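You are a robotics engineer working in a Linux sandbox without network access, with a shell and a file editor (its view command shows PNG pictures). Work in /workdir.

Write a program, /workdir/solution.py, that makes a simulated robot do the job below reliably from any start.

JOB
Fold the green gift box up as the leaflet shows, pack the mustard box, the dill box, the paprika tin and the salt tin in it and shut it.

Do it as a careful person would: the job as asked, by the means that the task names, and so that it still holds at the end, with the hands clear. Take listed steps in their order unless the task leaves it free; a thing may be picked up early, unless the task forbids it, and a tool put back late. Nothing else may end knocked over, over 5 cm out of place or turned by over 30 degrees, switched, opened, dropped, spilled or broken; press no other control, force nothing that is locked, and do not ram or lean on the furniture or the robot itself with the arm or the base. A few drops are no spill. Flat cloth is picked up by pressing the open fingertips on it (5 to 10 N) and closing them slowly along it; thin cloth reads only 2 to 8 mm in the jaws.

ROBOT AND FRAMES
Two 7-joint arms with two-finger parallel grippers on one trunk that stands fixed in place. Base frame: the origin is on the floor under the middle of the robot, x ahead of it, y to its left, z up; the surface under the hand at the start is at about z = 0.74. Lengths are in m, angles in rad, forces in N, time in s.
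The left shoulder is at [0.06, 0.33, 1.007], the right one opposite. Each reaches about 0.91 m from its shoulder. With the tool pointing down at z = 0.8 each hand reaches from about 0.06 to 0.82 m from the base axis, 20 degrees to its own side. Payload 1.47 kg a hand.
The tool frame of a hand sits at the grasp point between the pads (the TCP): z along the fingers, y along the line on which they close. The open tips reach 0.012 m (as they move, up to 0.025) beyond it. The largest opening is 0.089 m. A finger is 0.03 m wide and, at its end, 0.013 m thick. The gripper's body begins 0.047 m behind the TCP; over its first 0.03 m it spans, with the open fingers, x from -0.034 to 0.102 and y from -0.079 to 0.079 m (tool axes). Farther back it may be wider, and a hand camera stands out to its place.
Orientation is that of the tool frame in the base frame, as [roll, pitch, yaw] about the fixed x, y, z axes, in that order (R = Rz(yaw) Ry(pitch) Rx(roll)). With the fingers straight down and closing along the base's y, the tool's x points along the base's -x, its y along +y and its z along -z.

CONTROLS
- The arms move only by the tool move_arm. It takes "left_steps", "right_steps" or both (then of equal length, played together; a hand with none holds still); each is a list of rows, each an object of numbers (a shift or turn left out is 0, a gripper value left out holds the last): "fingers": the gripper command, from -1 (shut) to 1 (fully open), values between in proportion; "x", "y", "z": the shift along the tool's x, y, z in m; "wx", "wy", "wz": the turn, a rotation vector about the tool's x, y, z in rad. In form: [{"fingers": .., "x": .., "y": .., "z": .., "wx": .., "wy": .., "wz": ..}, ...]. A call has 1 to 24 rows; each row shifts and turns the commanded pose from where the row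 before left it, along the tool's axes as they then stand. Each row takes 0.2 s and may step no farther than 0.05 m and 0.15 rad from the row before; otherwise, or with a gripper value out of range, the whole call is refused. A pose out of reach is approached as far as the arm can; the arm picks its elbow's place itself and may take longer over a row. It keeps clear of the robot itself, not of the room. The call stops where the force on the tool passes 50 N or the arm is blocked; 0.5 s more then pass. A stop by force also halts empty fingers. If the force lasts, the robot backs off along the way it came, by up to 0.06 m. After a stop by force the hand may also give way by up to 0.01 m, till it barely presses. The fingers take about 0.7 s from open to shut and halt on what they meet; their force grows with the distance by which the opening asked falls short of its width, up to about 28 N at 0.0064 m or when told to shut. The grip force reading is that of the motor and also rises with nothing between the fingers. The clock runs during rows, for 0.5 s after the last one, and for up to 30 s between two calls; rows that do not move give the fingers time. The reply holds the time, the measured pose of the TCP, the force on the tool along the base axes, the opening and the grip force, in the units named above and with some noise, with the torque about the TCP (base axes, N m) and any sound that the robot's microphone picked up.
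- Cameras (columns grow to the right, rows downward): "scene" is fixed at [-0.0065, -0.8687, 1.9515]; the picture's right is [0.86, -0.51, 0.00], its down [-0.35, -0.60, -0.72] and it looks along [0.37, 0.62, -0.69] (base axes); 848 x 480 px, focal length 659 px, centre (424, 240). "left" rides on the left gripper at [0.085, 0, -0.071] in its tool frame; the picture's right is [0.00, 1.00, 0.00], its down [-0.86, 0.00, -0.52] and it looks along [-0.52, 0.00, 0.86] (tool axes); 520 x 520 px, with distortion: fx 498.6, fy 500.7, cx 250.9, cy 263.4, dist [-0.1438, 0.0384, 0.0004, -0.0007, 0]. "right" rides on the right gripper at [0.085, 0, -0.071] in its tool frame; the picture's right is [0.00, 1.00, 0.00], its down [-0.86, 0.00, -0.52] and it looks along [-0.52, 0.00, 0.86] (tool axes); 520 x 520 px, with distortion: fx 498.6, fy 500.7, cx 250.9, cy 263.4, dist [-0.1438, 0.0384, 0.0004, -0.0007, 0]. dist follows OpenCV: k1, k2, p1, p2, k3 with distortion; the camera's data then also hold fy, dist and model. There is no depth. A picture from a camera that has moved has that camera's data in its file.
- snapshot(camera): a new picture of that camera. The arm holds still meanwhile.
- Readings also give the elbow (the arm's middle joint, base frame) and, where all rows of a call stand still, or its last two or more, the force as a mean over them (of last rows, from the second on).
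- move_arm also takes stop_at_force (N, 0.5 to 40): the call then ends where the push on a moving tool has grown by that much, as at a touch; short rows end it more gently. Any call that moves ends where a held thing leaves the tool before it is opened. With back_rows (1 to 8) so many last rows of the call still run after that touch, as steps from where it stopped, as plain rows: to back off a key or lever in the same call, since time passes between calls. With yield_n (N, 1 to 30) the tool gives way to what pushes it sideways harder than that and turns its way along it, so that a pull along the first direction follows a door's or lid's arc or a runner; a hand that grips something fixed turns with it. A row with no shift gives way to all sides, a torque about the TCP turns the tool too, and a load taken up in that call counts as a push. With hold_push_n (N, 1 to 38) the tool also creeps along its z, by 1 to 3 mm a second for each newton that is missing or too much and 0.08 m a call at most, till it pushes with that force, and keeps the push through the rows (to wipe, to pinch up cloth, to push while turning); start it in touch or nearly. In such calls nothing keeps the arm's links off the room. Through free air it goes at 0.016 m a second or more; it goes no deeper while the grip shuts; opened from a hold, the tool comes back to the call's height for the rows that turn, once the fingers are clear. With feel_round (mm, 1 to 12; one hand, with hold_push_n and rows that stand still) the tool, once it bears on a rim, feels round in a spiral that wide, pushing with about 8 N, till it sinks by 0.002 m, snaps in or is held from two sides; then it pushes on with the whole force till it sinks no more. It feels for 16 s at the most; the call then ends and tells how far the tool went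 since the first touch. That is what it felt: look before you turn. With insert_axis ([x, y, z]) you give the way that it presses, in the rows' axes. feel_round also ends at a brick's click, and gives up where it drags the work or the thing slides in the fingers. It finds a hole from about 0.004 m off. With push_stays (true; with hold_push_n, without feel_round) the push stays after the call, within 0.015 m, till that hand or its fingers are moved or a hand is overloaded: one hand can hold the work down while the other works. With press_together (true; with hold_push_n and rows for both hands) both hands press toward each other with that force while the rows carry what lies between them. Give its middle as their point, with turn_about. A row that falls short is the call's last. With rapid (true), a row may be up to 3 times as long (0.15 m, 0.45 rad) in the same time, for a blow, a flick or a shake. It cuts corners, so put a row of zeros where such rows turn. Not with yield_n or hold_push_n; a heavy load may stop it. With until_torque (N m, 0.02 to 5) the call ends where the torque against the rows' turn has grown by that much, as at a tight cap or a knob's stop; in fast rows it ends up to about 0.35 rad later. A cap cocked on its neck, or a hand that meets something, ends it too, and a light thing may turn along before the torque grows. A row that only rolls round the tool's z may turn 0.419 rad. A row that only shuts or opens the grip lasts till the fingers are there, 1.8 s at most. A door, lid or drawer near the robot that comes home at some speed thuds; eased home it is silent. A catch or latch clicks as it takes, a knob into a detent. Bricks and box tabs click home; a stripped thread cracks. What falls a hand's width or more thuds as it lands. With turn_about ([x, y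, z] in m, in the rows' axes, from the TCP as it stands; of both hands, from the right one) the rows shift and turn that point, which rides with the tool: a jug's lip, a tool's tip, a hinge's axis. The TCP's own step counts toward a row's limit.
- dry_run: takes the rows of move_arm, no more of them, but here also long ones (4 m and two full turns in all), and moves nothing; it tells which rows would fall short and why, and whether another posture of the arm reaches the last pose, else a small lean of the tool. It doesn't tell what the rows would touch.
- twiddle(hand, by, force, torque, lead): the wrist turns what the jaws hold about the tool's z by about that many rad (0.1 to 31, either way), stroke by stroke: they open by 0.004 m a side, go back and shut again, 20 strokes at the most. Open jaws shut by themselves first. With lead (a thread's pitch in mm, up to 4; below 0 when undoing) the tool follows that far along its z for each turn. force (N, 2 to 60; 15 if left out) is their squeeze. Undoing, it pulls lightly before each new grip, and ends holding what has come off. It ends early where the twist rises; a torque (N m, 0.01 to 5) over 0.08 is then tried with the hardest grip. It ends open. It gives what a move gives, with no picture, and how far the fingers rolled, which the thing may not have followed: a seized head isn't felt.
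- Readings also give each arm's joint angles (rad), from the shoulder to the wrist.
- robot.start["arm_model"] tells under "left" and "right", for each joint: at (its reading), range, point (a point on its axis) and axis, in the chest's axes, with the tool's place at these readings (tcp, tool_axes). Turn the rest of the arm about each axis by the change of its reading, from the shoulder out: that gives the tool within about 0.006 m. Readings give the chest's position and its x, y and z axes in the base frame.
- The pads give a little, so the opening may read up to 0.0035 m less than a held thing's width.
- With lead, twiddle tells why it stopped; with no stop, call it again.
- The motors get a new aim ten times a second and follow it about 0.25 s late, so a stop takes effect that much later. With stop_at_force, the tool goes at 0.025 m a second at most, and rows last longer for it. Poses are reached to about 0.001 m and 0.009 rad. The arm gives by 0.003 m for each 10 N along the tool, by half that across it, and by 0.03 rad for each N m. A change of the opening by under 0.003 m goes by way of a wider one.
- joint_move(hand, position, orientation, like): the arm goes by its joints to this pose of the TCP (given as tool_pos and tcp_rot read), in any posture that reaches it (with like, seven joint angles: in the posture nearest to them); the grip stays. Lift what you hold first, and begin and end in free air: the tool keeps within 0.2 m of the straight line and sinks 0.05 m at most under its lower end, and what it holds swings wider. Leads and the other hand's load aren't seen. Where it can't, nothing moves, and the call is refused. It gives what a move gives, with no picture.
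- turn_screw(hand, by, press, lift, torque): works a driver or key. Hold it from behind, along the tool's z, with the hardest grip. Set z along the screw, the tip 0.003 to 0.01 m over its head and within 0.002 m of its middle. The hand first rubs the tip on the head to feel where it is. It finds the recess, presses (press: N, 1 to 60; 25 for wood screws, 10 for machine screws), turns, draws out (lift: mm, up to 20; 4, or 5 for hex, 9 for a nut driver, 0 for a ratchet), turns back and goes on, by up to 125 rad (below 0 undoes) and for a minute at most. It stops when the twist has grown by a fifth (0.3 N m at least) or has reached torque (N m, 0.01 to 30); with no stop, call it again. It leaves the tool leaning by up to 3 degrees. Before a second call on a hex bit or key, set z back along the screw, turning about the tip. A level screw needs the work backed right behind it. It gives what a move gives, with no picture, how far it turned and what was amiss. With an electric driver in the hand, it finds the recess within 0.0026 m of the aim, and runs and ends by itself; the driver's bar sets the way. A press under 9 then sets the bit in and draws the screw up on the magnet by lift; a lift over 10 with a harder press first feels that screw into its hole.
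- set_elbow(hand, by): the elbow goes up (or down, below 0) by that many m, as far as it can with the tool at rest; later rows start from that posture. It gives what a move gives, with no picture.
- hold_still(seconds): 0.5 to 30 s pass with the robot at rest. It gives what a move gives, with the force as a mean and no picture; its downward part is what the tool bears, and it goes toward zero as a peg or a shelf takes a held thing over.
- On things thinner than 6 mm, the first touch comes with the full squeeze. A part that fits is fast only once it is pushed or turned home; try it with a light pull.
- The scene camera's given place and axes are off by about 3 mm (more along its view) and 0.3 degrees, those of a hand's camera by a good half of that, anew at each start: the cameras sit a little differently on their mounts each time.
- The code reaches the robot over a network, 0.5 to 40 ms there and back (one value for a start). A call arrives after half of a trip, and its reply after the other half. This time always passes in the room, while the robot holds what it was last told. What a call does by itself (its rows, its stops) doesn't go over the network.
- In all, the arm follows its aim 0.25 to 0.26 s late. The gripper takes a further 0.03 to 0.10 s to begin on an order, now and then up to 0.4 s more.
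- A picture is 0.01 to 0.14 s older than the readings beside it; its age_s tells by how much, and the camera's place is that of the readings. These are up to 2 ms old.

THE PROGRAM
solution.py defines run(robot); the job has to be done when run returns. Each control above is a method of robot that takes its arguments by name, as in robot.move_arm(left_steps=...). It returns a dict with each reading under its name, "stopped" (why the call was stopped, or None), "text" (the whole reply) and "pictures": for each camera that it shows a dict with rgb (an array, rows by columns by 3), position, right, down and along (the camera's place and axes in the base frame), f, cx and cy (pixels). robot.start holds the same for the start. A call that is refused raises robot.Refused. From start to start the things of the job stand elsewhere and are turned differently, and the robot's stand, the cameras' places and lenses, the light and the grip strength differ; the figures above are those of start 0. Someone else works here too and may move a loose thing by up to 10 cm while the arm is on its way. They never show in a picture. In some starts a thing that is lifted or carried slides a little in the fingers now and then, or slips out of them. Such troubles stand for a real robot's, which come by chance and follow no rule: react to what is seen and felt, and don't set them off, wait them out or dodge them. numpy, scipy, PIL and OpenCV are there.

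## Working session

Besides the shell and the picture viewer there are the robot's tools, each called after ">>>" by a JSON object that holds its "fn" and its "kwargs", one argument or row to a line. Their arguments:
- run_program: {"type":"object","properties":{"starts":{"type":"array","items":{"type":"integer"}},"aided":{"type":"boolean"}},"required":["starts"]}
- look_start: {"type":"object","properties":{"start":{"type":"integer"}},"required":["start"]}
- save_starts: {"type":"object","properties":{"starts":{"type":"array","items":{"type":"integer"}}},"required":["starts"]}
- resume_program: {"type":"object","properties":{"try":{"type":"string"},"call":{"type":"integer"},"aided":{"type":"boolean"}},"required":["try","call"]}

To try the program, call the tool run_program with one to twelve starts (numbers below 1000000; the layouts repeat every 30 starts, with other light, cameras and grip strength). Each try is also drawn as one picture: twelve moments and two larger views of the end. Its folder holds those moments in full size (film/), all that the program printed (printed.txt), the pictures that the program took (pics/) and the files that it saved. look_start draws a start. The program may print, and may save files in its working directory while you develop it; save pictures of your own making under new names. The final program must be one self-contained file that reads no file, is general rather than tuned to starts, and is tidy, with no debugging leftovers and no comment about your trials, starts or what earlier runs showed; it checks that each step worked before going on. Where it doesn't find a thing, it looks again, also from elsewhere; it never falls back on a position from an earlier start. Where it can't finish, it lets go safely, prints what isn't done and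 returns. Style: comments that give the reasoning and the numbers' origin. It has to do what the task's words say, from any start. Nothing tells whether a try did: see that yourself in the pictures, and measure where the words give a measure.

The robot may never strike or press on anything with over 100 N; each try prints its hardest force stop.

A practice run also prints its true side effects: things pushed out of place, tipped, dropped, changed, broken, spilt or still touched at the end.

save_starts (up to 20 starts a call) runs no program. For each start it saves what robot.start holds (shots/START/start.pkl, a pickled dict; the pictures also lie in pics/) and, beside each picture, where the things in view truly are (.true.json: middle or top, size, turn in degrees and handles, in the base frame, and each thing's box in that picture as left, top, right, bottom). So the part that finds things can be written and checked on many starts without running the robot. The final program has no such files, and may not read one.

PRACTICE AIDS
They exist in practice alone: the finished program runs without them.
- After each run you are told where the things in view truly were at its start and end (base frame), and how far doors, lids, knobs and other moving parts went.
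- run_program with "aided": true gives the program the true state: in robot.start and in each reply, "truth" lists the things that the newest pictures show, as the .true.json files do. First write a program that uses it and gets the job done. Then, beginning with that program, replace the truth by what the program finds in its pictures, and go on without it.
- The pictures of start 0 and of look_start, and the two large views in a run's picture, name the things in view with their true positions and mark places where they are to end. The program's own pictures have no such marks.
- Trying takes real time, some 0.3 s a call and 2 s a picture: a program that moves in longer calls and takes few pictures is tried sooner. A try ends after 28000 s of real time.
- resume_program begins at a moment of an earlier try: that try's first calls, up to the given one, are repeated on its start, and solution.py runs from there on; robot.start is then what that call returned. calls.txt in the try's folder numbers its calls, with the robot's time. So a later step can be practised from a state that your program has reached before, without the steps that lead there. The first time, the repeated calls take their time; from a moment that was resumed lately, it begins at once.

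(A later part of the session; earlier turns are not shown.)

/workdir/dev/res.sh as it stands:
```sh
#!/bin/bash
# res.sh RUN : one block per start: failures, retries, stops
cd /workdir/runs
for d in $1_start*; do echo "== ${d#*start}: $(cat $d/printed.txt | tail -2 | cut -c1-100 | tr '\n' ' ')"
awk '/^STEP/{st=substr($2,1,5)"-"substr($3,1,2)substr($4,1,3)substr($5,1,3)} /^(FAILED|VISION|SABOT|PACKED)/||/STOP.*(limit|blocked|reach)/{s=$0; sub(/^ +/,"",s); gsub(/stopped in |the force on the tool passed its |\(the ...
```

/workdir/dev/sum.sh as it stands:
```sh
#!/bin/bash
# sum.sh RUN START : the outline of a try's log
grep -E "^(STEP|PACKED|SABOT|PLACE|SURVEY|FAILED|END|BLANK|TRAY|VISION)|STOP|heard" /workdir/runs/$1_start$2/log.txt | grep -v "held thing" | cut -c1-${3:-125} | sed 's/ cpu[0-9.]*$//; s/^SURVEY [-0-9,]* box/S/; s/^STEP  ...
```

>>> {"fn": "run_program", "kwargs": {
  "starts": [28,26,15,1,2,3,5,6],
  "aided": true
}}

```text
start 28: the program ran to its end; ended at 425 s after 234 calls; force stops 1, the hardest at 50 N; side effects: none; picture: runs/048_start28/film.png
truly, at the start (base frame, m): green gift box middle [0.493, 0.157, 0.741], turned -104.0 degrees; mustard box middle [0.676, -0.317, 0.753], turned -136.0 degrees; green gift box inside top [0.497, 0.156, 0.743], turned -104.0 degrees; dill box middle [0.535, -0.338, 0.753], turned -136.0 degrees; paprika tin middle [0.585, -0.396, 0.753], turned -145.0 degrees; salt tin middle [0.626, -0.259, 0.753], turned -145.0 degrees; green gift box right front ear middle [0.382, 0.061, 0.741], turned to -0.0 degrees (shut 90.0, open 0.0); green gift box right outer wall middle [0.463, 0.032, 0.741], turned to -0.0 degrees (shut 90.0, open 0.0); green gift box right wall top middle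 [0.455, -0.001, 0.741], turned to 0.0 degrees (shut 90.0, open 0.0); green gift box right inner wall middle [0.447, -0.033, 0.741], turned to 0.0 degrees (shut 90.0, open 0.0); green gift box front wall middle [0.409, 0.178, 0.741], turned to 0.0 degrees (shut 90.0, open 0.0); green gift box right back ear middle [0.548, 0.021, 0.741], turned to 0.0 degrees (shut 90.0, open 0.0); green gift box back wall middle [0.578, 0.137, 0.741], turned to -0.0 degrees (shut 90.0, open 0.0); green gift box left front ear middle [0.438, 0.294, 0.741], turned to -0.0 degrees (shut 90.0, open 0.0); green gift box right lid wing middle [0.636, 0.01, 0.741], turned to 0.0 degrees (shut 90.0, open 0.0); green gift box left outer wall middle [0.523, 0.283, 0.741], turned to -0.0 degrees (shut 90.0, open 0.0)
truly, at the end (base frame, m): green gift box middle [0.504, 0.171, 0.741], turned -76.0 degrees; mustard box middle [0.676, -0.317, 0.753], turned -136.0 degrees; green gift box inside top [0.507, 0.172, 0.743], turned -76.0 degrees; dill box middle [0.535, -0.338, 0.753], turned -136.0 degrees; paprika tin middle [0.585, -0.396, 0.753], turned -145.0 degrees; salt tin middle [0.626, -0.259, 0.753], turned -145.0 degrees; green gift box left lid wing middle [0.574, 0.302, 0.843], turned to 0.0 degrees (shut 90.0, open 0.0); green gift box left inner wall middle [0.455, 0.361, 0.742], turned to 0.0 degrees (shut 90.0, open 0.0); green gift box left wall top middle [0.463, 0.329, 0.742], turned to 0.1 degrees (shut 90.0, open 0.0); green gift box left front ear middle [0.448, 0.256, 0.771], turned to 87.7 degrees (shut 90.0, open 0.0); green gift box left back ear middle [0.513, 0.273, 0.773], turned to 87.4 degrees (shut 90.0, open 0.0); green gift box left outer wall middle [0.472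, 0.296, 0.742], turned to 0.1 degrees (shut 90.0, open 0.0); green gift box lid middle [0.6, 0.196, 0.842], turned to -38.5 degrees (shut 90.0, open 0.0); green gift box tuck flap middle [0.655, 0.21, 0.901], turned to 0.3 degrees (shut 90.0, open 0.0); seasoning tray middle [0.606, -0.328, 0.746], turned -139.0 degrees; green gift box front wall middle [0.448, 0.157, 0.772], turned to 88.2 degrees (shut 90.0, open 0.0)
truly, parts that move: green gift box right front ear turns from 90 (shut) to 0 (open) degrees: -0 at the start, -37.1 to -0 on the way, -17.1 at the end; green gift box right outer wall turns from 90 (shut) to 0 (open) degrees: -0 at the start, -0 to 0.7 on the way, 0.2 at the end; green gift box right wall top turns from 90 (shut) to 0 (open) degrees: 0 at the start, 0 to 0 on the way, 0 at the end; green gift box right inner wall turns from 90 (shut) to 0 (open) degrees: 0 at the start, 0 to 0 on the way, -0 at the end; green gift box front wall turns from 90 (shut) to 0 (open) degrees: 0 at the start, 0 to 149.1 on the way, 88.2 at the end; green gift box right back ear turns from 90 (shut) to 0 (open) degrees: 0 at the start, -78.5 to 0.4 on the way, -43.8 at the end; green gift box back wall turns from 90 (shut) to 0 (open) degrees: -0 at the start, -0 to 162.4 on the way, 84.9 at the end; green gift box left front ear turns from 90 (shut) to 0 (open) degrees: -0 at the start, -37.1 to 154.7 on the way, 87.7 at the end
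Stopped, as the box is no longer where it was. Not done: fold in the right ears, lift the right side wall, roll the right side wall over the ears, lift the left side wall, roll the left side wall over the ears, pack the mustard box, pack the dill box, pack the paprika tin, pack the salt tin, bend the lid's wings and tuck flap, shut the lid.

start 26: the program ran to its end; ended at 397 s after 229 calls; force stops 0; side effects: none; picture: runs/048_start26/film.png
truly, at the start (base frame, m): green gift box middle [0.538, 0.115, 0.741], turned 46.0 degrees; mustard box middle [0.574, -0.329, 0.753], turned 144.0 degrees; green gift box inside top [0.535, 0.118, 0.743], turned 46.0 degrees; dill box middle [0.529, -0.194, 0.753], turned 144.0 degrees; paprika tin middle [0.481, -0.253, 0.753], turned 135.0 degrees; salt tin middle [0.622, -0.27, 0.753], turned 135.0 degrees; green gift box left back ear middle [0.392, 0.09, 0.741], turned to 0.0 degrees (shut 90.0, open 0.0); green gift box back wall middle [0.475, 0.177, 0.741], turned to -0.0 degrees (shut 90.0, open 0.0); green gift box left outer wall middle [0.447, 0.023, 0.741], turned to -0.0 degrees (shut 90.0, open 0.0); green gift box left lid wing middle [0.337, 0.159, 0.741], turned to 0.0 degrees (shut 90.0, open 0.0); green gift box lid middle [0.415, 0.236, 0.741], turned to -0.0 degrees (shut 90.0, open 0.0); green gift box left wall top middle [0.423, -0.001, 0.741], turned to 0.0 degrees (shut 90.0, open 0.0); green gift box left inner wall middle [0.4, -0.024, 0.741], turned to 0.0 degrees (shut 90.0, open 0.0); green gift box left front ear middle [0.515, -0.03, 0.741], turned to -0.0 degrees (shut 90.0, open 0.0); green gift box front wall middle [0.599, 0.055, 0.741], turned to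 0.0 degrees (shut 90.0, open 0.0); seasoning tray middle [0.551, -0.261, 0.746], turned 141.0 degrees
truly, at the end (base frame, m): green gift box middle [0.457, 0.268, 0.741], turned -74.0 degrees; mustard box middle [0.574, -0.329, 0.753], turned 144.0 degrees; green gift box inside top [0.461, 0.269, 0.743], turned -74.0 degrees; dill box middle [0.529, -0.194, 0.753], turned 144.0 degrees; paprika tin middle [0.481, -0.253, 0.753], turned 135.0 degrees; salt tin middle [0.622, -0.27, 0.753], turned 135.0 degrees; green gift box left lid wing middle [0.524, 0.4, 0.843], turned to 0.0 degrees (shut 90.0, open 0.0); green gift box left front ear middle [0.4, 0.352, 0.771], turned to 87.2 degrees (shut 90.0, open 0.0); green gift box left back ear middle [0.464, 0.371, 0.773], turned to 85.0 degrees (shut 90.0, open 0.0); green gift box tuck flap middle [0.607, 0.31, 0.902], turned to 0.3 degrees (shut 90.0, open 0.0); green gift box left inner wall middle [0.404, 0.457, 0.742], turned to -0.0 degrees (shut 90.0, open 0.0); green gift box lid middle [0.553, 0.295, 0.842], turned to -37.5 degrees (shut 90.0, open 0.0); green gift box left wall top middle [0.413, 0.425, 0.742], turned to -0.0 degrees (shut 90.0, open 0.0); green gift box left outer wall middle [0.422, 0.392, 0.742], turned to 0.1 degrees (shut 90.0, open 0.0); green gift box front wall middle [0.402, 0.252, 0.772], turned to 88.3 degrees (shut 90.0, open 0.0); green gift box back wall middle [0.514, 0.284, 0.772], turned to 84.5 degrees (shut 90.0, open 0.0)
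truly, parts that move: green gift box left back ear turns from 90 (shut) to 0 (open) degrees: 0 at the start, -77 to 150.6 on the way, 85 at the end; green gift box back wall turns from 90 (shut) to 0 (open) degrees: -0 at the start, -0 to 161.9 on the way, 84.5 at the end; green gift box left outer wall turns from 90 (shut) to 0 (open) degrees: -0 at the start, -1.7 to 0.3 on the way, 0.1 at the end; green gift box left lid wing turns from 90 (shut) to 0 (open) degrees: 0 at the start, 0 to 0.1 on the way, 0 at the end; green gift box lid turns from 90 (shut) to 0 (open) degrees: -0 at the start, -71.4 to 10.1 on the way, -37.5 at the end; green gift box left wall top turns from 90 (shut) to 0 (open) degrees: 0 at the start, 0 to 0 on the way, -0 at the end; green gift box left inner wall turns from 90 (shut) to 0 (open) degrees: 0 at the start, 0 to 0 on the way, -0 at the end; green gift box left front ear turns from 90 (shut) to 0 (open) degrees: -0 at the start, -44.5 to 153.5 on the way, 87.2 at the end
Stopped, as the box is no longer where it was. Not done: fold in the right ears, lift the right side wall, roll the right side wall over the ears, lift the left side wall, roll the left side wall over the ears, pack the mustard box, pack the dill box, pack the paprika tin, pack the salt tin, bend the lid's wings and tuck flap, shut the lid.

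start 15: the program ran to its end; ended at 395 s after 221 calls; force stops 0; side effects: none; picture: runs/048_start15/film.png
truly, at the start (base frame, m): green gift box middle [0.548, 0.232, 0.741], turned -103.0 degrees; mustard box middle [0.609, -0.131, 0.753], turned 27.0 degrees; green gift box inside top [0.552, 0.231, 0.743], turned -103.0 degrees; dill box middle [0.75, -0.152, 0.753], turned 27.0 degrees; paprika tin middle [0.719, -0.082, 0.753], turned 18.0 degrees; salt tin middle [0.64, -0.201, 0.753], turned 18.0 degrees; green gift box right front ear middle [0.436, 0.135, 0.741], turned to -0.0 degrees (shut 90.0, open 0.0); seasoning tray middle [0.68, -0.142, 0.746], turned 24.0 degrees; green gift box right outer wall middle [0.518, 0.106, 0.741], turned to -0.0 degrees (shut 90.0, open 0.0); green gift box front wall middle [0.463, 0.252, 0.741], turned to 0.0 degrees (shut 90.0, open 0.0); green gift box right wall top middle [0.51, 0.073, 0.741], turned to 0.0 degrees (shut 90.0, open 0.0); green gift box right inner wall middle [0.502, 0.041, 0.741], turned to 0.0 degrees (shut 90.0, open 0.0); green gift box right back ear middle [0.603, 0.095, 0.741], turned to 0.0 degrees (shut 90.0, open 0.0); green gift box back wall middle [0.632, 0.211, 0.741], turned to -0.0 degrees (shut 90.0, open 0.0); green gift box left front ear middle [0.492, 0.368, 0.741], turned to -0.0 degrees (shut 90.0, open 0.0); green gift box left outer wall middle [0.578, 0.357, 0.741], turned to -0.0 degrees (shut 90.0, open 0.0)
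truly, at the end (base frame, m): green gift box middle [0.562, 0.265, 0.741], turned -90.0 degrees; mustard box middle [0.609, -0.131, 0.753], turned 27.0 degrees; green gift box inside top [0.566, 0.265, 0.743], turned -90.0 degrees; dill box middle [0.75, -0.152, 0.753], turned 27.0 degrees; paprika tin middle [0.719, -0.082, 0.753], turned 18.0 degrees; salt tin middle [0.64, -0.201, 0.753], turned 18.0 degrees; green gift box left front ear middle [0.531, 0.362, 0.771], turned to 86.6 degrees (shut 90.0, open 0.0); green gift box front wall middle [0.505, 0.266, 0.772], turned to 88.9 degrees (shut 90.0, open 0.0); green gift box left wall top middle [0.564, 0.428, 0.742], turned to 0.0 degrees (shut 90.0, open 0.0); green gift box left lid wing middle [0.662, 0.374, 0.843], turned to 0.0 degrees (shut 90.0, open 0.0); green gift box left inner wall middle [0.564, 0.462, 0.742], turned to -0.0 degrees (shut 90.0, open 0.0); green gift box left outer wall middle [0.563, 0.394, 0.742], turned to 0.0 degrees (shut 90.0, open 0.0); green gift box left back ear middle [0.597, 0.361, 0.772], turned to 87.7 degrees (shut 90.0, open 0.0); green gift box lid middle [0.661, 0.265, 0.842], turned to -39.2 degrees (shut 90.0, open 0.0); green gift box back wall middle [0.621, 0.265, 0.772], turned to 85.8 degrees (shut 90.0, open 0.0); green gift box tuck flap middle [0.717, 0.264, 0.902], turned to 0.4 degrees (shut 90.0, open 0.0)
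truly, parts that move: green gift box right front ear turns from 90 (shut) to 0 (open) degrees: -0 at the start, -49.8 to -0 on the way, -24.9 at the end; green gift box right outer wall turns from 90 (shut) to 0 (open) degrees: -0 at the start, -0 to 0.8 on the way, 0.1 at the end; green gift box front wall turns from 90 (shut) to 0 (open) degrees: 0 at the start, 0 to 152 on the way, 88.9 at the end; green gift box right wall top turns from 90 (shut) to 0 (open) degrees: 0 at the start, 0 to 0 on the way, -0 at the end; green gift box right inner wall turns from 90 (shut) to 0 (open) degrees: 0 at the start, 0 to 0 on the way, -0 at the end; green gift box right back ear turns from 90 (shut) to 0 (open) degrees: 0 at the start, -78.7 to 0.1 on the way, -44 at the end; green gift box back wall turns from 90 (shut) to 0 (open) degrees: -0 at the start, -0 to 162.5 on the way, 85.8 at the end; green gift box left front ear turns from 90 (shut) to 0 (open) degrees: -0 at the start, -49.8 to 152.3 on the way, 86.6 at the end
Stopped, as the box is no longer where it was. Not done: fold in the right ears, lift the right side wall, roll the right side wall over the ears, lift the left side wall, roll the left side wall over the ears, pack the mustard box, pack the dill box, pack the paprika tin, pack the salt tin, bend the lid's wings and tuck flap, shut the lid.

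start 1: the program ran to its end; ended at 459 s after 257 calls; force stops 0; side effects: none; picture: runs/048_start1/film.png
truly, at the start (base frame, m): green gift box middle [0.494, 0.258, 0.741], turned -70.0 degrees; mustard box middle [0.482, -0.303, 0.753], turned 72.0 degrees; green gift box inside top [0.498, 0.26, 0.743], turned -70.0 degrees; dill box middle [0.596, -0.218, 0.753], turned 72.0 degrees; paprika tin middle [0.525, -0.191, 0.753], turned 63.0 degrees; salt tin middle [0.553, -0.33, 0.753], turned 63.0 degrees; green gift box right front ear middle [0.455, 0.116, 0.741], turned to -0.0 degrees (shut 90.0, open 0.0); green gift box front wall middle [0.413, 0.228, 0.741], turned to 0.0 degrees (shut 90.0, open 0.0); green gift box right outer wall middle [0.539, 0.137, 0.741], turned to -0.0 degrees (shut 90.0, open 0.0); green gift box right wall top middle [0.551, 0.105, 0.741], turned to 0.0 degrees (shut 90.0, open 0.0); seasoning tray middle [0.539, -0.26, 0.746], turned 69.0 degrees; green gift box right inner wall middle [0.562, 0.074, 0.741], turned to 0.0 degrees (shut 90.0, open 0.0); green gift box right back ear middle [0.616, 0.175, 0.741], turned to 0.0 degrees (shut 90.0, open 0.0); green gift box back wall middle [0.576, 0.288, 0.741], turned to -0.0 degrees (shut 90.0, open 0.0); green gift box left front ear middle [0.373, 0.341, 0.741], turned to -0.0 degrees (shut 90.0, open 0.0); green gift box left outer wall middle [0.45, 0.379, 0.741], turned to -0.0 degrees (shut 90.0, open 0.0)
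truly, at the end (base frame, m): green gift box middle [0.506, 0.246, 0.741], turned -75.0 degrees; mustard box middle [0.482, -0.303, 0.753], turned 72.0 degrees; green gift box inside top [0.51, 0.247, 0.743], turned -75.0 degrees; dill box middle [0.596, -0.218, 0.753], turned 72.0 degrees; paprika tin middle [0.525, -0.191, 0.753], turned 63.0 degrees; salt tin middle [0.553, -0.33, 0.753], turned 63.0 degrees; green gift box left lid wing middle [0.578, 0.379, 0.84], turned to 0.0 degrees (shut 90.0, open 0.0); green gift box left front ear middle [0.449, 0.33, 0.771], turned to 86.0 degrees (shut 90.0, open 0.0); green gift box left inner wall middle [0.454, 0.435, 0.742], turned to -0.0 degrees (shut 90.0, open 0.0); green gift box left wall top middle [0.463, 0.403, 0.742], turned to 0.0 degrees (shut 90.0, open 0.0); green gift box left back ear middle [0.515, 0.348, 0.774], turned to 86.1 degrees (shut 90.0, open 0.0); green gift box left outer wall middle [0.472, 0.37, 0.742], turned to 0.0 degrees (shut 90.0, open 0.0); green gift box lid middle [0.607, 0.274, 0.84], turned to -38.5 degrees (shut 90.0, open 0.0); green gift box front wall middle [0.451, 0.231, 0.772], turned to 88.0 degrees (shut 90.0, open 0.0); green gift box tuck flap middle [0.663, 0.289, 0.897], turned to 1.0 degrees (shut 90.0, open 0.0); green gift box back wall middle [0.564, 0.262, 0.772], turned to 82.4 degrees (shut 90.0, open 0.0)
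truly, parts that move: green gift box right front ear turns from 90 (shut) to 0 (open) degrees: -0 at the start, -36.5 to -0 on the way, -17.1 at the end; green gift box front wall turns from 90 (shut) to 0 (open) degrees: 0 at the start, 0 to 149 on the way, 88 at the end; green gift box right outer wall turns from 90 (shut) to 0 (open) degrees: -0 at the start, -0 to 1 on the way, 0.3 at the end; green gift box right wall top turns from 90 (shut) to 0 (open) degrees: 0 at the start, 0 to 0 on the way, 0 at the end; green gift box right inner wall turns from 90 (shut) to 0 (open) degrees: 0 at the start, 0 to 0 on the way, -0 at the end; green gift box right back ear turns from 90 (shut) to 0 (open) degrees: 0 at the start, -77.4 to 0.1 on the way, -42.4 at the end; green gift box back wall turns from 90 (shut) to 0 (open) degrees: -0 at the start, -0 to 162 on the way, 82.4 at the end; green gift box left front ear turns from 90 (shut) to 0 (open) degrees: -0 at the start, -36.5 to 151.6 on the way, 86 at the end
Stopped, as the box is no longer where it was. Not done: fold in the right ears, lift the right side wall, roll the right side wall over the ears, lift the left side wall, roll the left side wall over the ears, pack the mustard box, pack the dill box, pack the paprika tin, pack the salt tin, bend the lid's wings and tuck flap, shut the lid.

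start 2: the program ran to its end; ended at 372 s after 206 calls; force stops 0; side effects: none; picture: runs/048_start2/film.png
truly, at the start (base frame, m): green gift box middle [0.598, 0.139, 0.741], turned -125.0 degrees; mustard box middle [0.549, -0.161, 0.753], turned 5.0 degrees; green gift box inside top [0.601, 0.137, 0.743], turned -125.0 degrees; dill box middle [0.672, -0.232, 0.753], turned 5.0 degrees; paprika tin middle [0.669, -0.156, 0.753], turned -4.0 degrees; salt tin middle [0.552, -0.237, 0.753], turned -4.0 degrees; green gift box right front ear middle [0.459, 0.089, 0.741], turned to -0.0 degrees (shut 90.0, open 0.0); green gift box right outer wall middle [0.525, 0.033, 0.741], turned to -0.0 degrees (shut 90.0, open 0.0); green gift box front wall middle [0.527, 0.188, 0.741], turned to 0.0 degrees (shut 90.0, open 0.0); green gift box right wall top middle [0.505, 0.005, 0.741], turned to 0.0 degrees (shut 90.0, open 0.0); green gift box right inner wall middle [0.486, -0.022, 0.741], turned to 0.0 degrees (shut 90.0, open 0.0); green gift box right back ear middle [0.6, -0.008, 0.741], turned to 0.0 degrees (shut 90.0, open 0.0); green gift box back wall middle [0.67, 0.089, 0.741], turned to -0.0 degrees (shut 90.0, open 0.0); green gift box left front ear middle [0.596, 0.286, 0.741], turned to -0.0 degrees (shut 90.0, open 0.0); green gift box left outer wall middle [0.672, 0.245, 0.741], turned to -0.0 degrees (shut 90.0, open 0.0); seasoning tray middle [0.611, -0.196, 0.746], turned 2.0 degrees
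truly, at the end (base frame, m): green gift box middle [0.587, 0.29, 0.741], turned -91.0 degrees; mustard box middle [0.549, -0.161, 0.753], turned 5.0 degrees; green gift box inside top [0.591, 0.289, 0.743], turned -91.0 degrees; dill box middle [0.672, -0.232, 0.753], turned 5.0 degrees; paprika tin middle [0.669, -0.156, 0.753], turned -4.0 degrees; salt tin middle [0.552, -0.237, 0.753], turned -4.0 degrees; green gift box left front ear middle [0.555, 0.387, 0.772], turned to 86.3 degrees (shut 90.0, open 0.0); green gift box front wall middle [0.529, 0.29, 0.772], turned to 86.3 degrees (shut 90.0, open 0.0); green gift box left wall top middle [0.59, 0.452, 0.742], turned to 0.0 degrees (shut 90.0, open 0.0); green gift box left outer wall middle [0.589, 0.419, 0.742], turned to 0.0 degrees (shut 90.0, open 0.0); green gift box left back ear middle [0.623, 0.385, 0.773], turned to 87.1 degrees (shut 90.0, open 0.0); green gift box left inner wall middle [0.59, 0.486, 0.742], turned to -0.0 degrees (shut 90.0, open 0.0); green gift box left lid wing middle [0.691, 0.397, 0.841], turned to 0.1 degrees (shut 90.0, open 0.0); green gift box lid middle [0.689, 0.288, 0.841], turned to -39.3 degrees (shut 90.0, open 0.0); green gift box right front ear middle [0.521, 0.171, 0.77], turned to -13.7 degrees (shut 90.0, open 0.0); green gift box back wall middle [0.647, 0.289, 0.772], turned to 84.2 degrees (shut 90.0, open 0.0)
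truly, parts that move: green gift box right front ear turns from 90 (shut) to 0 (open) degrees: -0 at the start, -30.3 to -0 on the way, -13.7 at the end; green gift box right outer wall turns from 90 (shut) to 0 (open) degrees: -0 at the start, -0 to 0.7 on the way, 0 at the end; green gift box front wall turns from 90 (shut) to 0 (open) degrees: 0 at the start, 0 to 147.6 on the way, 86.3 at the end; green gift box right wall top turns from 90 (shut) to 0 (open) degrees: 0 at the start, 0 to 0 on the way, 0 at the end; green gift box right inner wall turns from 90 (shut) to 0 (open) degrees: 0 at the start, 0 to 0 on the way, -0 at the end; green gift box right back ear turns from 90 (shut) to 0 (open) degrees: 0 at the start, -78.7 to 0.1 on the way, -43.9 at the end; green gift box back wall turns from 90 (shut) to 0 (open) degrees: -0 at the start, -0 to 162.5 on the way, 84.2 at the end; green gift box left front ear turns from 90 (shut) to 0 (open) degrees: -0 at the start, -30.3 to 152.3 on the way, 86.3 at the end
Stopped, as the box is no longer where it was. Not done: fold in the right ears, lift the right side wall, roll the right side wall over the ears, lift the left side wall, roll the left side wall over the ears, pack the mustard box, pack the dill box, pack the paprika tin, pack the salt tin, bend the lid's wings and tuck flap, shut the lid.

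start 3: the program ran to its end; ended at 405 s after 208 calls; force stops 0; side effects: none; picture: runs/048_start3/film.png
truly, at the start (base frame, m): green gift box middle [0.586, 0.224, 0.741], turned -137.0 degrees; mustard box middle [0.718, -0.321, 0.753], turned -140.0 degrees; green gift box inside top [0.589, 0.221, 0.743], turned -137.0 degrees; dill box middle [0.577, -0.332, 0.753], turned -140.0 degrees; paprika tin middle [0.622, -0.393, 0.753], turned -149.0 degrees; salt tin middle [0.673, -0.26, 0.753], turned -149.0 degrees; green gift box right inner wall middle [0.444, 0.089, 0.741], turned to 0.0 degrees (shut 90.0, open 0.0); green gift box right wall top middle [0.468, 0.112, 0.741], turned to 0.0 degrees (shut 90.0, open 0.0); green gift box right outer wall middle [0.493, 0.136, 0.741], turned to -0.0 degrees (shut 90.0, open 0.0); green gift box right back ear middle [0.558, 0.08, 0.741], turned to 0.0 degrees (shut 90.0, open 0.0); green gift box right front ear middle [0.44, 0.204, 0.741], turned to -0.0 degrees (shut 90.0, open 0.0); green gift box right lid wing middle [0.626, 0.023, 0.741], turned to 0.0 degrees (shut 90.0, open 0.0); green gift box back wall middle [0.646, 0.161, 0.741], turned to -0.0 degrees (shut 90.0, open 0.0); green gift box front wall middle [0.527, 0.287, 0.741], turned to 0.0 degrees (shut 90.0, open 0.0); green gift box lid middle [0.705, 0.099, 0.741], turned to -0.0 degrees (shut 90.0, open 0.0); seasoning tray middle [0.648, -0.327, 0.746], turned -143.0 degrees
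truly, at the end (base frame, m): green gift box middle [0.527, 0.203, 0.741], turned -76.0 degrees; mustard box middle [0.718, -0.321, 0.753], turned -140.0 degrees; green gift box inside top [0.531, 0.204, 0.743], turned -76.0 degrees; dill box middle [0.577, -0.332, 0.753], turned -140.0 degrees; paprika tin middle [0.622, -0.393, 0.753], turned -149.0 degrees; salt tin middle [0.673, -0.26, 0.753], turned -149.0 degrees; green gift box left lid wing middle [0.602, 0.335, 0.84], turned to 0.1 degrees (shut 90.0, open 0.0); green gift box left inner wall middle [0.479, 0.393, 0.742], turned to 0.0 degrees (shut 90.0, open 0.0); green gift box left front ear middle [0.472, 0.289, 0.771], turned to 86.9 degrees (shut 90.0, open 0.0); green gift box left wall top middle [0.487, 0.361, 0.742], turned to 0.0 degrees (shut 90.0, open 0.0); green gift box left back ear middle [0.538, 0.305, 0.774], turned to 87.3 degrees (shut 90.0, open 0.0); green gift box left outer wall middle [0.496, 0.328, 0.742], turned to 0.0 degrees (shut 90.0, open 0.0); green gift box front wall middle [0.472, 0.189, 0.772], turned to 88.5 degrees (shut 90.0, open 0.0); green gift box lid middle [0.628, 0.229, 0.84], turned to -38.8 degrees (shut 90.0, open 0.0); green gift box tuck flap middle [0.685, 0.243, 0.897], turned to 0.3 degrees (shut 90.0, open 0.0); green gift box back wall middle [0.586, 0.218, 0.772], turned to 82.6 degrees (shut 90.0, open 0.0)
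truly, parts that move: green gift box right inner wall turns from 90 (shut) to 0 (open) degrees: 0 at the start, 0 to 0 on the way, -0 at the end; green gift box right wall top turns from 90 (shut) to 0 (open) degrees: 0 at the start, 0 to 0 on the way, -0 at the end; green gift box right outer wall turns from 90 (shut) to 0 (open) degrees: -0 at the start, -0 to 0.5 on the way, 0 at the end; green gift box right back ear turns from 90 (shut) to 0 (open) degrees: 0 at the start, -77 to 0.1 on the way, -42.4 at the end; green gift box right front ear turns from 90 (shut) to 0 (open) degrees: -0 at the start, -43 to -0 on the way, -20.4 at the end; green gift box right lid wing turns from 90 (shut) to 0 (open) degrees: 0 at the start, 0 to 0.1 on the way, 0.1 at the end; green gift box back wall turns from 90 (shut) to 0 (open) degrees: -0 at the start, -0 to 161.9 on the way, 82.6 at the end; green gift box front wall turns from 90 (shut) to 0 (open) degrees: 0 at the start, 0 to 150.6 on the way, 88.5 at the end
Stopped, as the box is no longer where it was. Not done: fold in the right ears, lift the right side wall, roll the right side wall over the ears, lift the left side wall, roll the left side wall over the ears, pack the mustard box, pack the dill box, pack the paprika tin, pack the salt tin, bend the lid's wings and tuck flap, shut the lid.

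start 5: the program ran to its end; ended at 386 s after 212 calls; force stops 0; side effects: none; picture: runs/048_start5/film.png
truly, at the start (base frame, m): green gift box middle [0.56, 0.092, 0.741], turned -77.0 degrees; mustard box middle [0.64, -0.435, 0.753], turned 131.0 degrees; green gift box inside top [0.564, 0.093, 0.743], turned -77.0 degrees; dill box middle [0.626, -0.294, 0.753], turned 131.0 degrees; paprika tin middle [0.566, -0.341, 0.753], turned 122.0 degrees; salt tin middle [0.7, -0.389, 0.753], turned 122.0 degrees; green gift box front wall middle [0.476, 0.072, 0.741], turned to 0.0 degrees (shut 90.0, open 0.0); green gift box left front ear middle [0.449, 0.189, 0.741], turned to -0.0 degrees (shut 90.0, open 0.0); green gift box right front ear middle [0.504, -0.045, 0.741], turned to -0.0 degrees (shut 90.0, open 0.0); green gift box left outer wall middle [0.53, 0.217, 0.741], turned to -0.0 degrees (shut 90.0, open 0.0); green gift box left wall top middle [0.523, 0.25, 0.741], turned to 0.0 degrees (shut 90.0, open 0.0); seasoning tray middle [0.633, -0.365, 0.746], turned 128.0 degrees; green gift box left inner wall middle [0.515, 0.283, 0.741], turned to 0.0 degrees (shut 90.0, open 0.0); green gift box right outer wall middle [0.59, -0.034, 0.741], turned to -0.0 degrees (shut 90.0, open 0.0); green gift box back wall middle [0.645, 0.112, 0.741], turned to -0.0 degrees (shut 90.0, open 0.0); green gift box right wall top middle [0.597, -0.067, 0.741], turned to 0.0 degrees (shut 90.0, open 0.0)
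truly, at the end (base frame, m): green gift box middle [0.594, 0.19, 0.741], turned -92.0 degrees; mustard box middle [0.64, -0.435, 0.753], turned 131.0 degrees; green gift box inside top [0.598, 0.19, 0.743], turned -92.0 degrees; dill box middle [0.626, -0.294, 0.753], turned 131.0 degrees; paprika tin middle [0.566, -0.341, 0.753], turned 122.0 degrees; salt tin middle [0.7, -0.389, 0.753], turned 122.0 degrees; green gift box left front ear middle [0.565, 0.288, 0.771], turned to 86.1 degrees (shut 90.0, open 0.0); green gift box left inner wall middle [0.602, 0.386, 0.742], turned to -0.1 degrees (shut 90.0, open 0.0); green gift box left wall top middle [0.6, 0.353, 0.742], turned to -0.1 degrees (shut 90.0, open 0.0); green gift box left outer wall middle [0.599, 0.319, 0.742], turned to 0.1 degrees (shut 90.0, open 0.0); green gift box left lid wing middle [0.693, 0.296, 0.845], turned to 0.1 degrees (shut 90.0, open 0.0); green gift box front wall middle [0.536, 0.192, 0.772], turned to 88.1 degrees (shut 90.0, open 0.0); green gift box left back ear middle [0.63, 0.285, 0.772], turned to 87.4 degrees (shut 90.0, open 0.0); seasoning tray middle [0.633, -0.365, 0.746], turned 128.0 degrees; green gift box lid middle [0.688, 0.186, 0.845], turned to -37.0 degrees (shut 90.0, open 0.0)
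truly, parts that move: green gift box front wall turns from 90 (shut) to 0 (open) degrees: 0 at the start, 0 to 150.8 on the way, 88.1 at the end; green gift box left front ear turns from 90 (shut) to 0 (open) degrees: -0 at the start, -43.8 to 152 on the way, 86.1 at the end; green gift box right front ear turns from 90 (shut) to 0 (open) degrees: -0 at the start, -43.8 to -0 on the way, -21.1 at the end; green gift box left outer wall turns from 90 (shut) to 0 (open) degrees: -0 at the start, -1.7 to 0.7 on the way, 0.1 at the end; green gift box left wall top turns from 90 (shut) to 0 (open) degrees: 0 at the start, -0.1 to 0 on the way, -0.1 at the end; green gift box left inner wall turns from 90 (shut) to 0 (open) degrees: 0 at the start, -0.1 to 0 on the way, -0.1 at the end; green gift box right outer wall turns from 90 (shut) to 0 (open) degrees: -0 at the start, -0 to 0.8 on the way, 0.4 at the end; green gift box back wall turns from 90 (shut) to 0 (open) degrees: -0 at the start, -0 to 162.5 on the way, 87.3 at the end
Stopped, as the box is no longer where it was. Not done: fold in the right ears, lift the right side wall, roll the right side wall over the ears, lift the left side wall, roll the left side wall over the ears, pack the mustard box, pack the dill box, pack the paprika tin, pack the salt tin, bend the lid's wings and tuck flap, shut the lid.

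start 6: the program ran to its end; ended at 413 s after 233 calls; force stops 0; side effects: none; picture: runs/048_start6/film.png
truly, at the start (base frame, m): green gift box middle [0.594, 0.296, 0.741], turned -31.0 degrees; mustard box middle [0.689, -0.214, 0.753], turned -64.0 degrees; green gift box inside top [0.596, 0.299, 0.743], turned -31.0 degrees; dill box middle [0.665, -0.354, 0.753], turned -64.0 degrees; paprika tin middle [0.735, -0.325, 0.753], turned -73.0 degrees; salt tin middle [0.619, -0.243, 0.753], turned -73.0 degrees; green gift box left front ear middle [0.447, 0.285, 0.741], turned to -0.0 degrees (shut 90.0, open 0.0); green gift box front wall middle [0.549, 0.222, 0.741], turned to 0.0 degrees (shut 90.0, open 0.0); green gift box left outer wall middle [0.484, 0.363, 0.741], turned to -0.0 degrees (shut 90.0, open 0.0); green gift box left wall top middle [0.455, 0.38, 0.741], turned to -0.0 degrees (shut 90.0, open 0.0); green gift box left inner wall middle [0.426, 0.398, 0.741], turned to -0.0 degrees (shut 90.0, open 0.0); green gift box right front ear middle [0.652, 0.16, 0.741], turned to -0.0 degrees (shut 90.0, open 0.0); green gift box left back ear middle [0.536, 0.431, 0.741], turned to 0.0 degrees (shut 90.0, open 0.0); green gift box right outer wall middle [0.704, 0.229, 0.741], turned to -0.0 degrees (shut 90.0, open 0.0); green gift box back wall middle [0.639, 0.37, 0.741], turned to -0.0 degrees (shut 90.0, open 0.0); red napkin middle [0.616, -0.646, 0.762]
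truly, at the end (base frame, m): green gift box middle [0.59, 0.209, 0.741], turned -91.0 degrees; mustard box middle [0.689, -0.214, 0.753], turned -64.0 degrees; green gift box inside top [0.594, 0.209, 0.743], turned -91.0 degrees; dill box middle [0.665, -0.354, 0.753], turned -64.0 degrees; paprika tin middle [0.735, -0.325, 0.753], turned -73.0 degrees; salt tin middle [0.619, -0.243, 0.753], turned -73.0 degrees; green gift box left front ear middle [0.559, 0.306, 0.772], turned to 87.8 degrees (shut 90.0, open 0.0); green gift box left inner wall middle [0.594, 0.406, 0.742], turned to -0.0 degrees (shut 90.0, open 0.0); green gift box left wall top middle [0.593, 0.372, 0.742], turned to 0.0 degrees (shut 90.0, open 0.0); green gift box left outer wall middle [0.593, 0.338, 0.742], turned to 0.1 degrees (shut 90.0, open 0.0); green gift box front wall middle [0.532, 0.21, 0.772], turned to 87.1 degrees (shut 90.0, open 0.0); green gift box left back ear middle [0.627, 0.305, 0.773], turned to 86.6 degrees (shut 90.0, open 0.0); green gift box left lid wing middle [0.695, 0.317, 0.841], turned to 0.3 degrees (shut 90.0, open 0.0); red napkin middle [0.616, -0.646, 0.762]; green gift box lid middle [0.693, 0.208, 0.841], turned to -38.9 degrees (shut 90.0, open 0.0); green gift box back wall middle [0.65, 0.208, 0.772], turned to 83.4 degrees (shut 90.0, open 0.0)
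truly, parts that move: green gift box left front ear turns from 90 (shut) to 0 (open) degrees: -0 at the start, -36.5 to 154.7 on the way, 87.8 at the end; green gift box front wall turns from 90 (shut) to 0 (open) degrees: 0 at the start, -0.1 to 149.4 on the way, 87.1 at the end; green gift box left outer wall turns from 90 (shut) to 0 (open) degrees: -0 at the start, -0.7 to 0.4 on the way, 0.1 at the end; green gift box left wall top turns from 90 (shut) to 0 (open) degrees: -0 at the start, -0 to 0.1 on the way, 0 at the end; green gift box left inner wall turns from 90 (shut) to 0 (open) degrees: -0 at the start, -0 to -0 on the way, -0 at the end; green gift box right front ear turns from 90 (shut) to 0 (open) degrees: -0 at the start, -36.5 to 0.4 on the way, -17.6 at the end; green gift box left back ear turns from 90 (shut) to 0 (open) degrees: 0 at the start, -78.6 to 152.7 on the way, 86.6 at the end; green gift box right outer wall turns from 90 (shut) to 0 (open) degrees: -0 at the start, -0 to 0.5 on the way, 0 at the end
Stopped, as the box is no longer where it was. Not done: fold in the right ears, lift the right side wall, roll the right side wall over the ears, lift the left side wall, roll the left side wall over the ears, pack the mustard box, pack the dill box, pack the paprika tin, pack the salt tin, bend the lid's wings and tuck flap, shut the lid.
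```

```bash
cd /workdir; dev/res.sh 048; dev/sum.sh 048 1 | head -120
```

```text
== 1: Stopped, as the box is no longer where it was. Not done: fold in the right ears, lift the right side 
   fold-intherig: FAILED the box is no longer where it was
   fold-intherig: FAILED posture [0.143, -0.14, 0.066, 2.707, 0.517, 0.253, -0.787] [0.21, -0.49, -0.0, 2.17, 0.0, 0.92, -0.0]
   fold-intherig: FAILED the box is no longer where it was
   fold-intherig: FAILED posture [0.12, -0.136, 0.087, 2.7, 0.522, 0.25, -0.798] [0.21, -0.48, -0.0, 2.17, 0.0, 0.91, -0.0]
   fold-intherig: FAILED the box is no longer where it was
   fold-intherig: VISION-ERR None {'lid': -38.5}
   fold-intherig: VISION-ERR None {'lid': -38.5}
   fold-intherig: FAILED the box is no longer where it was
   fold-intherig: VISION-ERR None {}
   fold-intherig: VISION-ERR None {'lid': -38.5}
   fold-intherig: VISION-ERR None {'lid': -38.5}
   fold-intherig: FAILED the box is no longer where it was
== 15: Stopped, as the box is no longer where it was. Not done: fold in the right ears, lift the right side 
   fold-intherig: FAILED posture [0.04, 0.061, 0.009, 2.463, 0.63, 0.407, -1.272] [0.17, -0.34, 0.0, 2.03, 0.0, 0.91, 0.0]
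   fold-intherig: FAILED the box is no longer where it was
   fold-intherig: FAILED posture [-0.051, 0.126, 0.038, 2.321, 0.567, 0.466, -1.222] [0.11, -0.23, 0.0, 1.94, 0.0, 0.89, 0.0]
   fold-intherig: FAILED the box is no longer where it was
   fold-intherig: FAILED posture [0.166, 0.058, -0.108, 2.44, 0.637, 0.428, -1.244] [0.17, -0.3, 0.0, 2.02, -0.0, 0.88, 0.0]
   fold-intherig: FAILED the box is no longer where it was
   fold-intherig: FAILED posture [-0.033, 0.134, 0.019, 2.313, 0.572, 0.476, -1.239] [0.11, -0.21, 0.0, 1.94, 0.0, 0.87, 0.0]
   fold-intherig: FAILED the box is no longer where it was
   fold-intherig: FAILED posture [0.15, 0.061, -0.093, 2.435, 0.63, 0.429, -1.251] [0.17, -0.3, -0.0, 2.03, -0.0, 0.87, 0.0]
   fold-intherig: FAILED the box is no longer where it was
== 2: Stopped, as the box is no longer where it was. Not done: fold in the right ears, lift the right side 
   fold-inthelef: VISION-ERR None {'lid': -37.8}
   fold-intherig: FAILED the box is no longer where it was
   fold-intherig: FAILED the box is no longer where it was
   fold-intherig: FAILED the box is no longer where it was
   fold-intherig: VISION-ERR None {'lid': -39.3}
   fold-intherig: VISION-ERR None {'lid': -39.3}
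   fold-intherig: FAILED the box is no longer where it was
   fold-intherig: VISION-ERR None {'lid': -39.3}
   fold-intherig: FAILED the box is no longer where it was
== 26: Stopped, as the box is no longer where it was. Not done: fold in the right ears, lift the right side 
   fold-intherig: FAILED posture [0.113, -0.325, 0.052, 2.869, 0.55, 0.279, -0.857] [0.19, -0.69, 0.0, 2.29, 0.0, 1.0, -0.0]
   fold-intherig: FAILED the box is no longer where it was
   fold-intherig: FAILED the box is no longer where it was
   fold-intherig: FAILED the box is no longer where it was
   fold-intherig: FAILED the box is no longer where it was
   fold-intherig: FAILED the box is no longer where it was
== 28: Stopped, as the box is no longer where it was. Not done: fold in the right ears, lift the right side 
   raise-thfrowal: STOP row 6 (right hand): limit at 50 N 
   fold-intherig: FAILED posture [0.246, -0.098, 0.162, 2.62, 0.377, 0.22, -0.469] [0.38, -0.41, 0.0, 2.1, -0.0, 0.91, 0.0]
   fold-intherig: FAILED the box is no longer where it was
   fold-intherig: FAILED posture [0.188, -0.033, 0.124, 2.601, 0.382, 0.23, -0.574] [0.3, -0.37, 0.0, 2.06, -0.0, 0.9, 0.0]
   fold-intherig: FAILED the box is no longer where it was
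   fold-intherig: FAILED the box is no longer where it was
   fold-intherig: FAILED the box is no longer where it was
   fold-intherig: FAILED posture [0.243, -0.101, 0.152, 2.639, 0.298, 0.223, -0.408] [0.36, -0.4, 0.0, 2.11, -0.0, 0.89, 0.0]
   fold-intherig: FAILED the box is no longer where it was
== 3: Stopped, as the box is no longer where it was. Not done: fold in the right ears, lift the right side 
   fold-intherig: FAILED the box is no longer where it was
   fold-intherig: FAILED the box is no longer where it was
   fold-intherig: FAILED posture [-0.288, 0.15, 0.007, 2.304, 0.597, 0.567, -1.515] [-0.08, -0.3, 0.0, 2.0, -0.0, 0.9, 0.0]
   fold-intherig: FAILED the box is no longer where it was
   fold-intherig: VISION-ERR None {'lid': -38.8}
   fold-intherig: VISION-ERR None {'lid': -38.8}
   fold-intherig: FAILED the box is no longer where it was
   fold-intherig: VISION-ERR None {'lid': -38.8}
   fold-intherig: FAILED the box is no longer where it was
== 5: Stopped, as the box is no longer where it was. Not done: fold in the right ears, lift the right side 
   fold-intherig: FAILED the box is no longer where it was
   fold-intherig: FAILED posture [0.236, 0.136, -0.003, 2.32, 0.538, 0.393, -0.979] [0.3, -0.18, 0.0, 1.88, -0.0, 0.9, -0.0]
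   fold-intherig: FAILED the box is no longer where it was
   fold-intherig: FAILED posture [0.145, 0.213, 0.014, 2.22, 0.524, 0.431, -1.031] [0.24, -0.1, 0.0, 1.79, -0.0, 0.9, -0.0]
   fold-intherig: FAILED the box is no longer where it was
   fold-intherig: FAILED posture [0.365, 0.077, -0.07, 2.391, 0.56, 0.367, -0.956] [0.34, -0.23, 0.0, 1.94, -0.0, 0.89, -0.0]
   fold-intherig: FAILED the box is no longer where it was
   fold-intherig: FAILED posture [0.19, 0.162, 0.017, 2.316, 0.571, 0.386, -1.075] [0.29, -0.16, 0.0, 1.87, -0.0, 0.89, -0.0]
   fold-intherig: FAILED the box is no longer where it was
== 6: Stopped, as the box is no longer where it was. Not done: fold in the right ears, lift the right side 
   fold-intherig: FAILED posture [0.244, 0.066, 0.017, 2.414, 0.576, 0.347, -1.0] [0.32, -0.27, 0.0, 1.96, 0.0, 0.91, -0.0]
   fold-intherig: FAILED the box is no longer where it was
   fold-intherig: FAILED the box is no longer where it was
   fold-intherig: FAILED the box is no longer where it was
   fold-intherig: FAILED the box is no longer where it was
   fold-intherig: VISION-ERR None {'lid': -38.9}
   fold-intherig: FAILED the box is no longer where it was
 | BLANK 494,259,-70 box 1,0,0,0 edge 384.0 [3.3 1.3 0.6] [-0.3 -1.3 -5.6] | TRAY [ 540.1 -258.    69. ] m 1,2 d -1,1 p 0,1 s 0,3
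# raise the front wall call 17 | S 1,1,0,0 fw=88(88) lfe=-18(-17) rfe=-17(-17)
# lift the back wall call 49 | PLACE 479,140,0 | S 1,0,0,0  | S 1,-1,0,0 bw=36(36)
# crease the back wall call 86 | S 0,0,1,0 bw=91(92) l=-30(-33) lbe=-41(-43) rbe=-43(-43)
# fold in the left ears call 107 | PLACE 479,140,-105 | S 0,0,0,0 l=-40(-35) | S 1,1,0,0 lfe=87(86) lbe=87(86) l=-36(-38)
# fold in the right ears call 147 | PLACE 479,220,-75 | S 1,0,0,0 l=-43(-38) | S 0,0,0,0 l=-44(-38) | FAILED the box is no longer where it was | S 1,0,0,0 rfe=-17(-17) rbe=-43(?) l=-43(-38) | PLACE 479,220,-75 | S 0,0,0,0 l=-46(-38) | FAILED posture [0.143, -0.14, 0.066, 2.707, 0.517, 0.253, -0.787] [0.21, -0.49, -0.0, 2.17, 0.0, 0.92, -0.0] | S 2,0,0,0 l=-47(-38) | FAILED the box is no longer where it was | S 3,0,0,0 rfe=-19(-17) rbe=-43(?) l=-46(-38) | PLACE 479,220,-75 | S 1,0,0,0 l=-49(-38) | FAILED posture [0.12, -0.136, 0.087, 2.7, 0.522, 0.25, -0.798] [0.21, -0.48, -0.0, 2.17, 0.0, 0.91, -0.0] | S 2,-1,1,0 l=-50(-38) | FAILED the box is no longer where it was | S 3,0,1,0 rfe=-19(-17) rbe=-43(-42) l=-49(?) | PLACE 479,220,-75 | S 2,0,0,0 l=-55(-38) | VERR None {'lid': -38.5} | S 1,-1,0,0 l=-55(-38) | VERR None {'lid': -38.5} | FAILED the box is no longer where it was | S 6,-3,0,0 rfe=-19(-17) rbe=-43(-42) l=-53(?) | VERR None {} | PLACE 479,220,-75 | S 1,-1,0,0 l=-55(-38) | VERR None {'lid': -38.5} | S 1,-1,0,0 l=-56(-38) | VERR None {'lid': -38.5} | FAILED the box is no longer where it was | S 4,-1,0,0 rfe=-19(-17) rbe=-43(-42) l=-54(?) | END
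```

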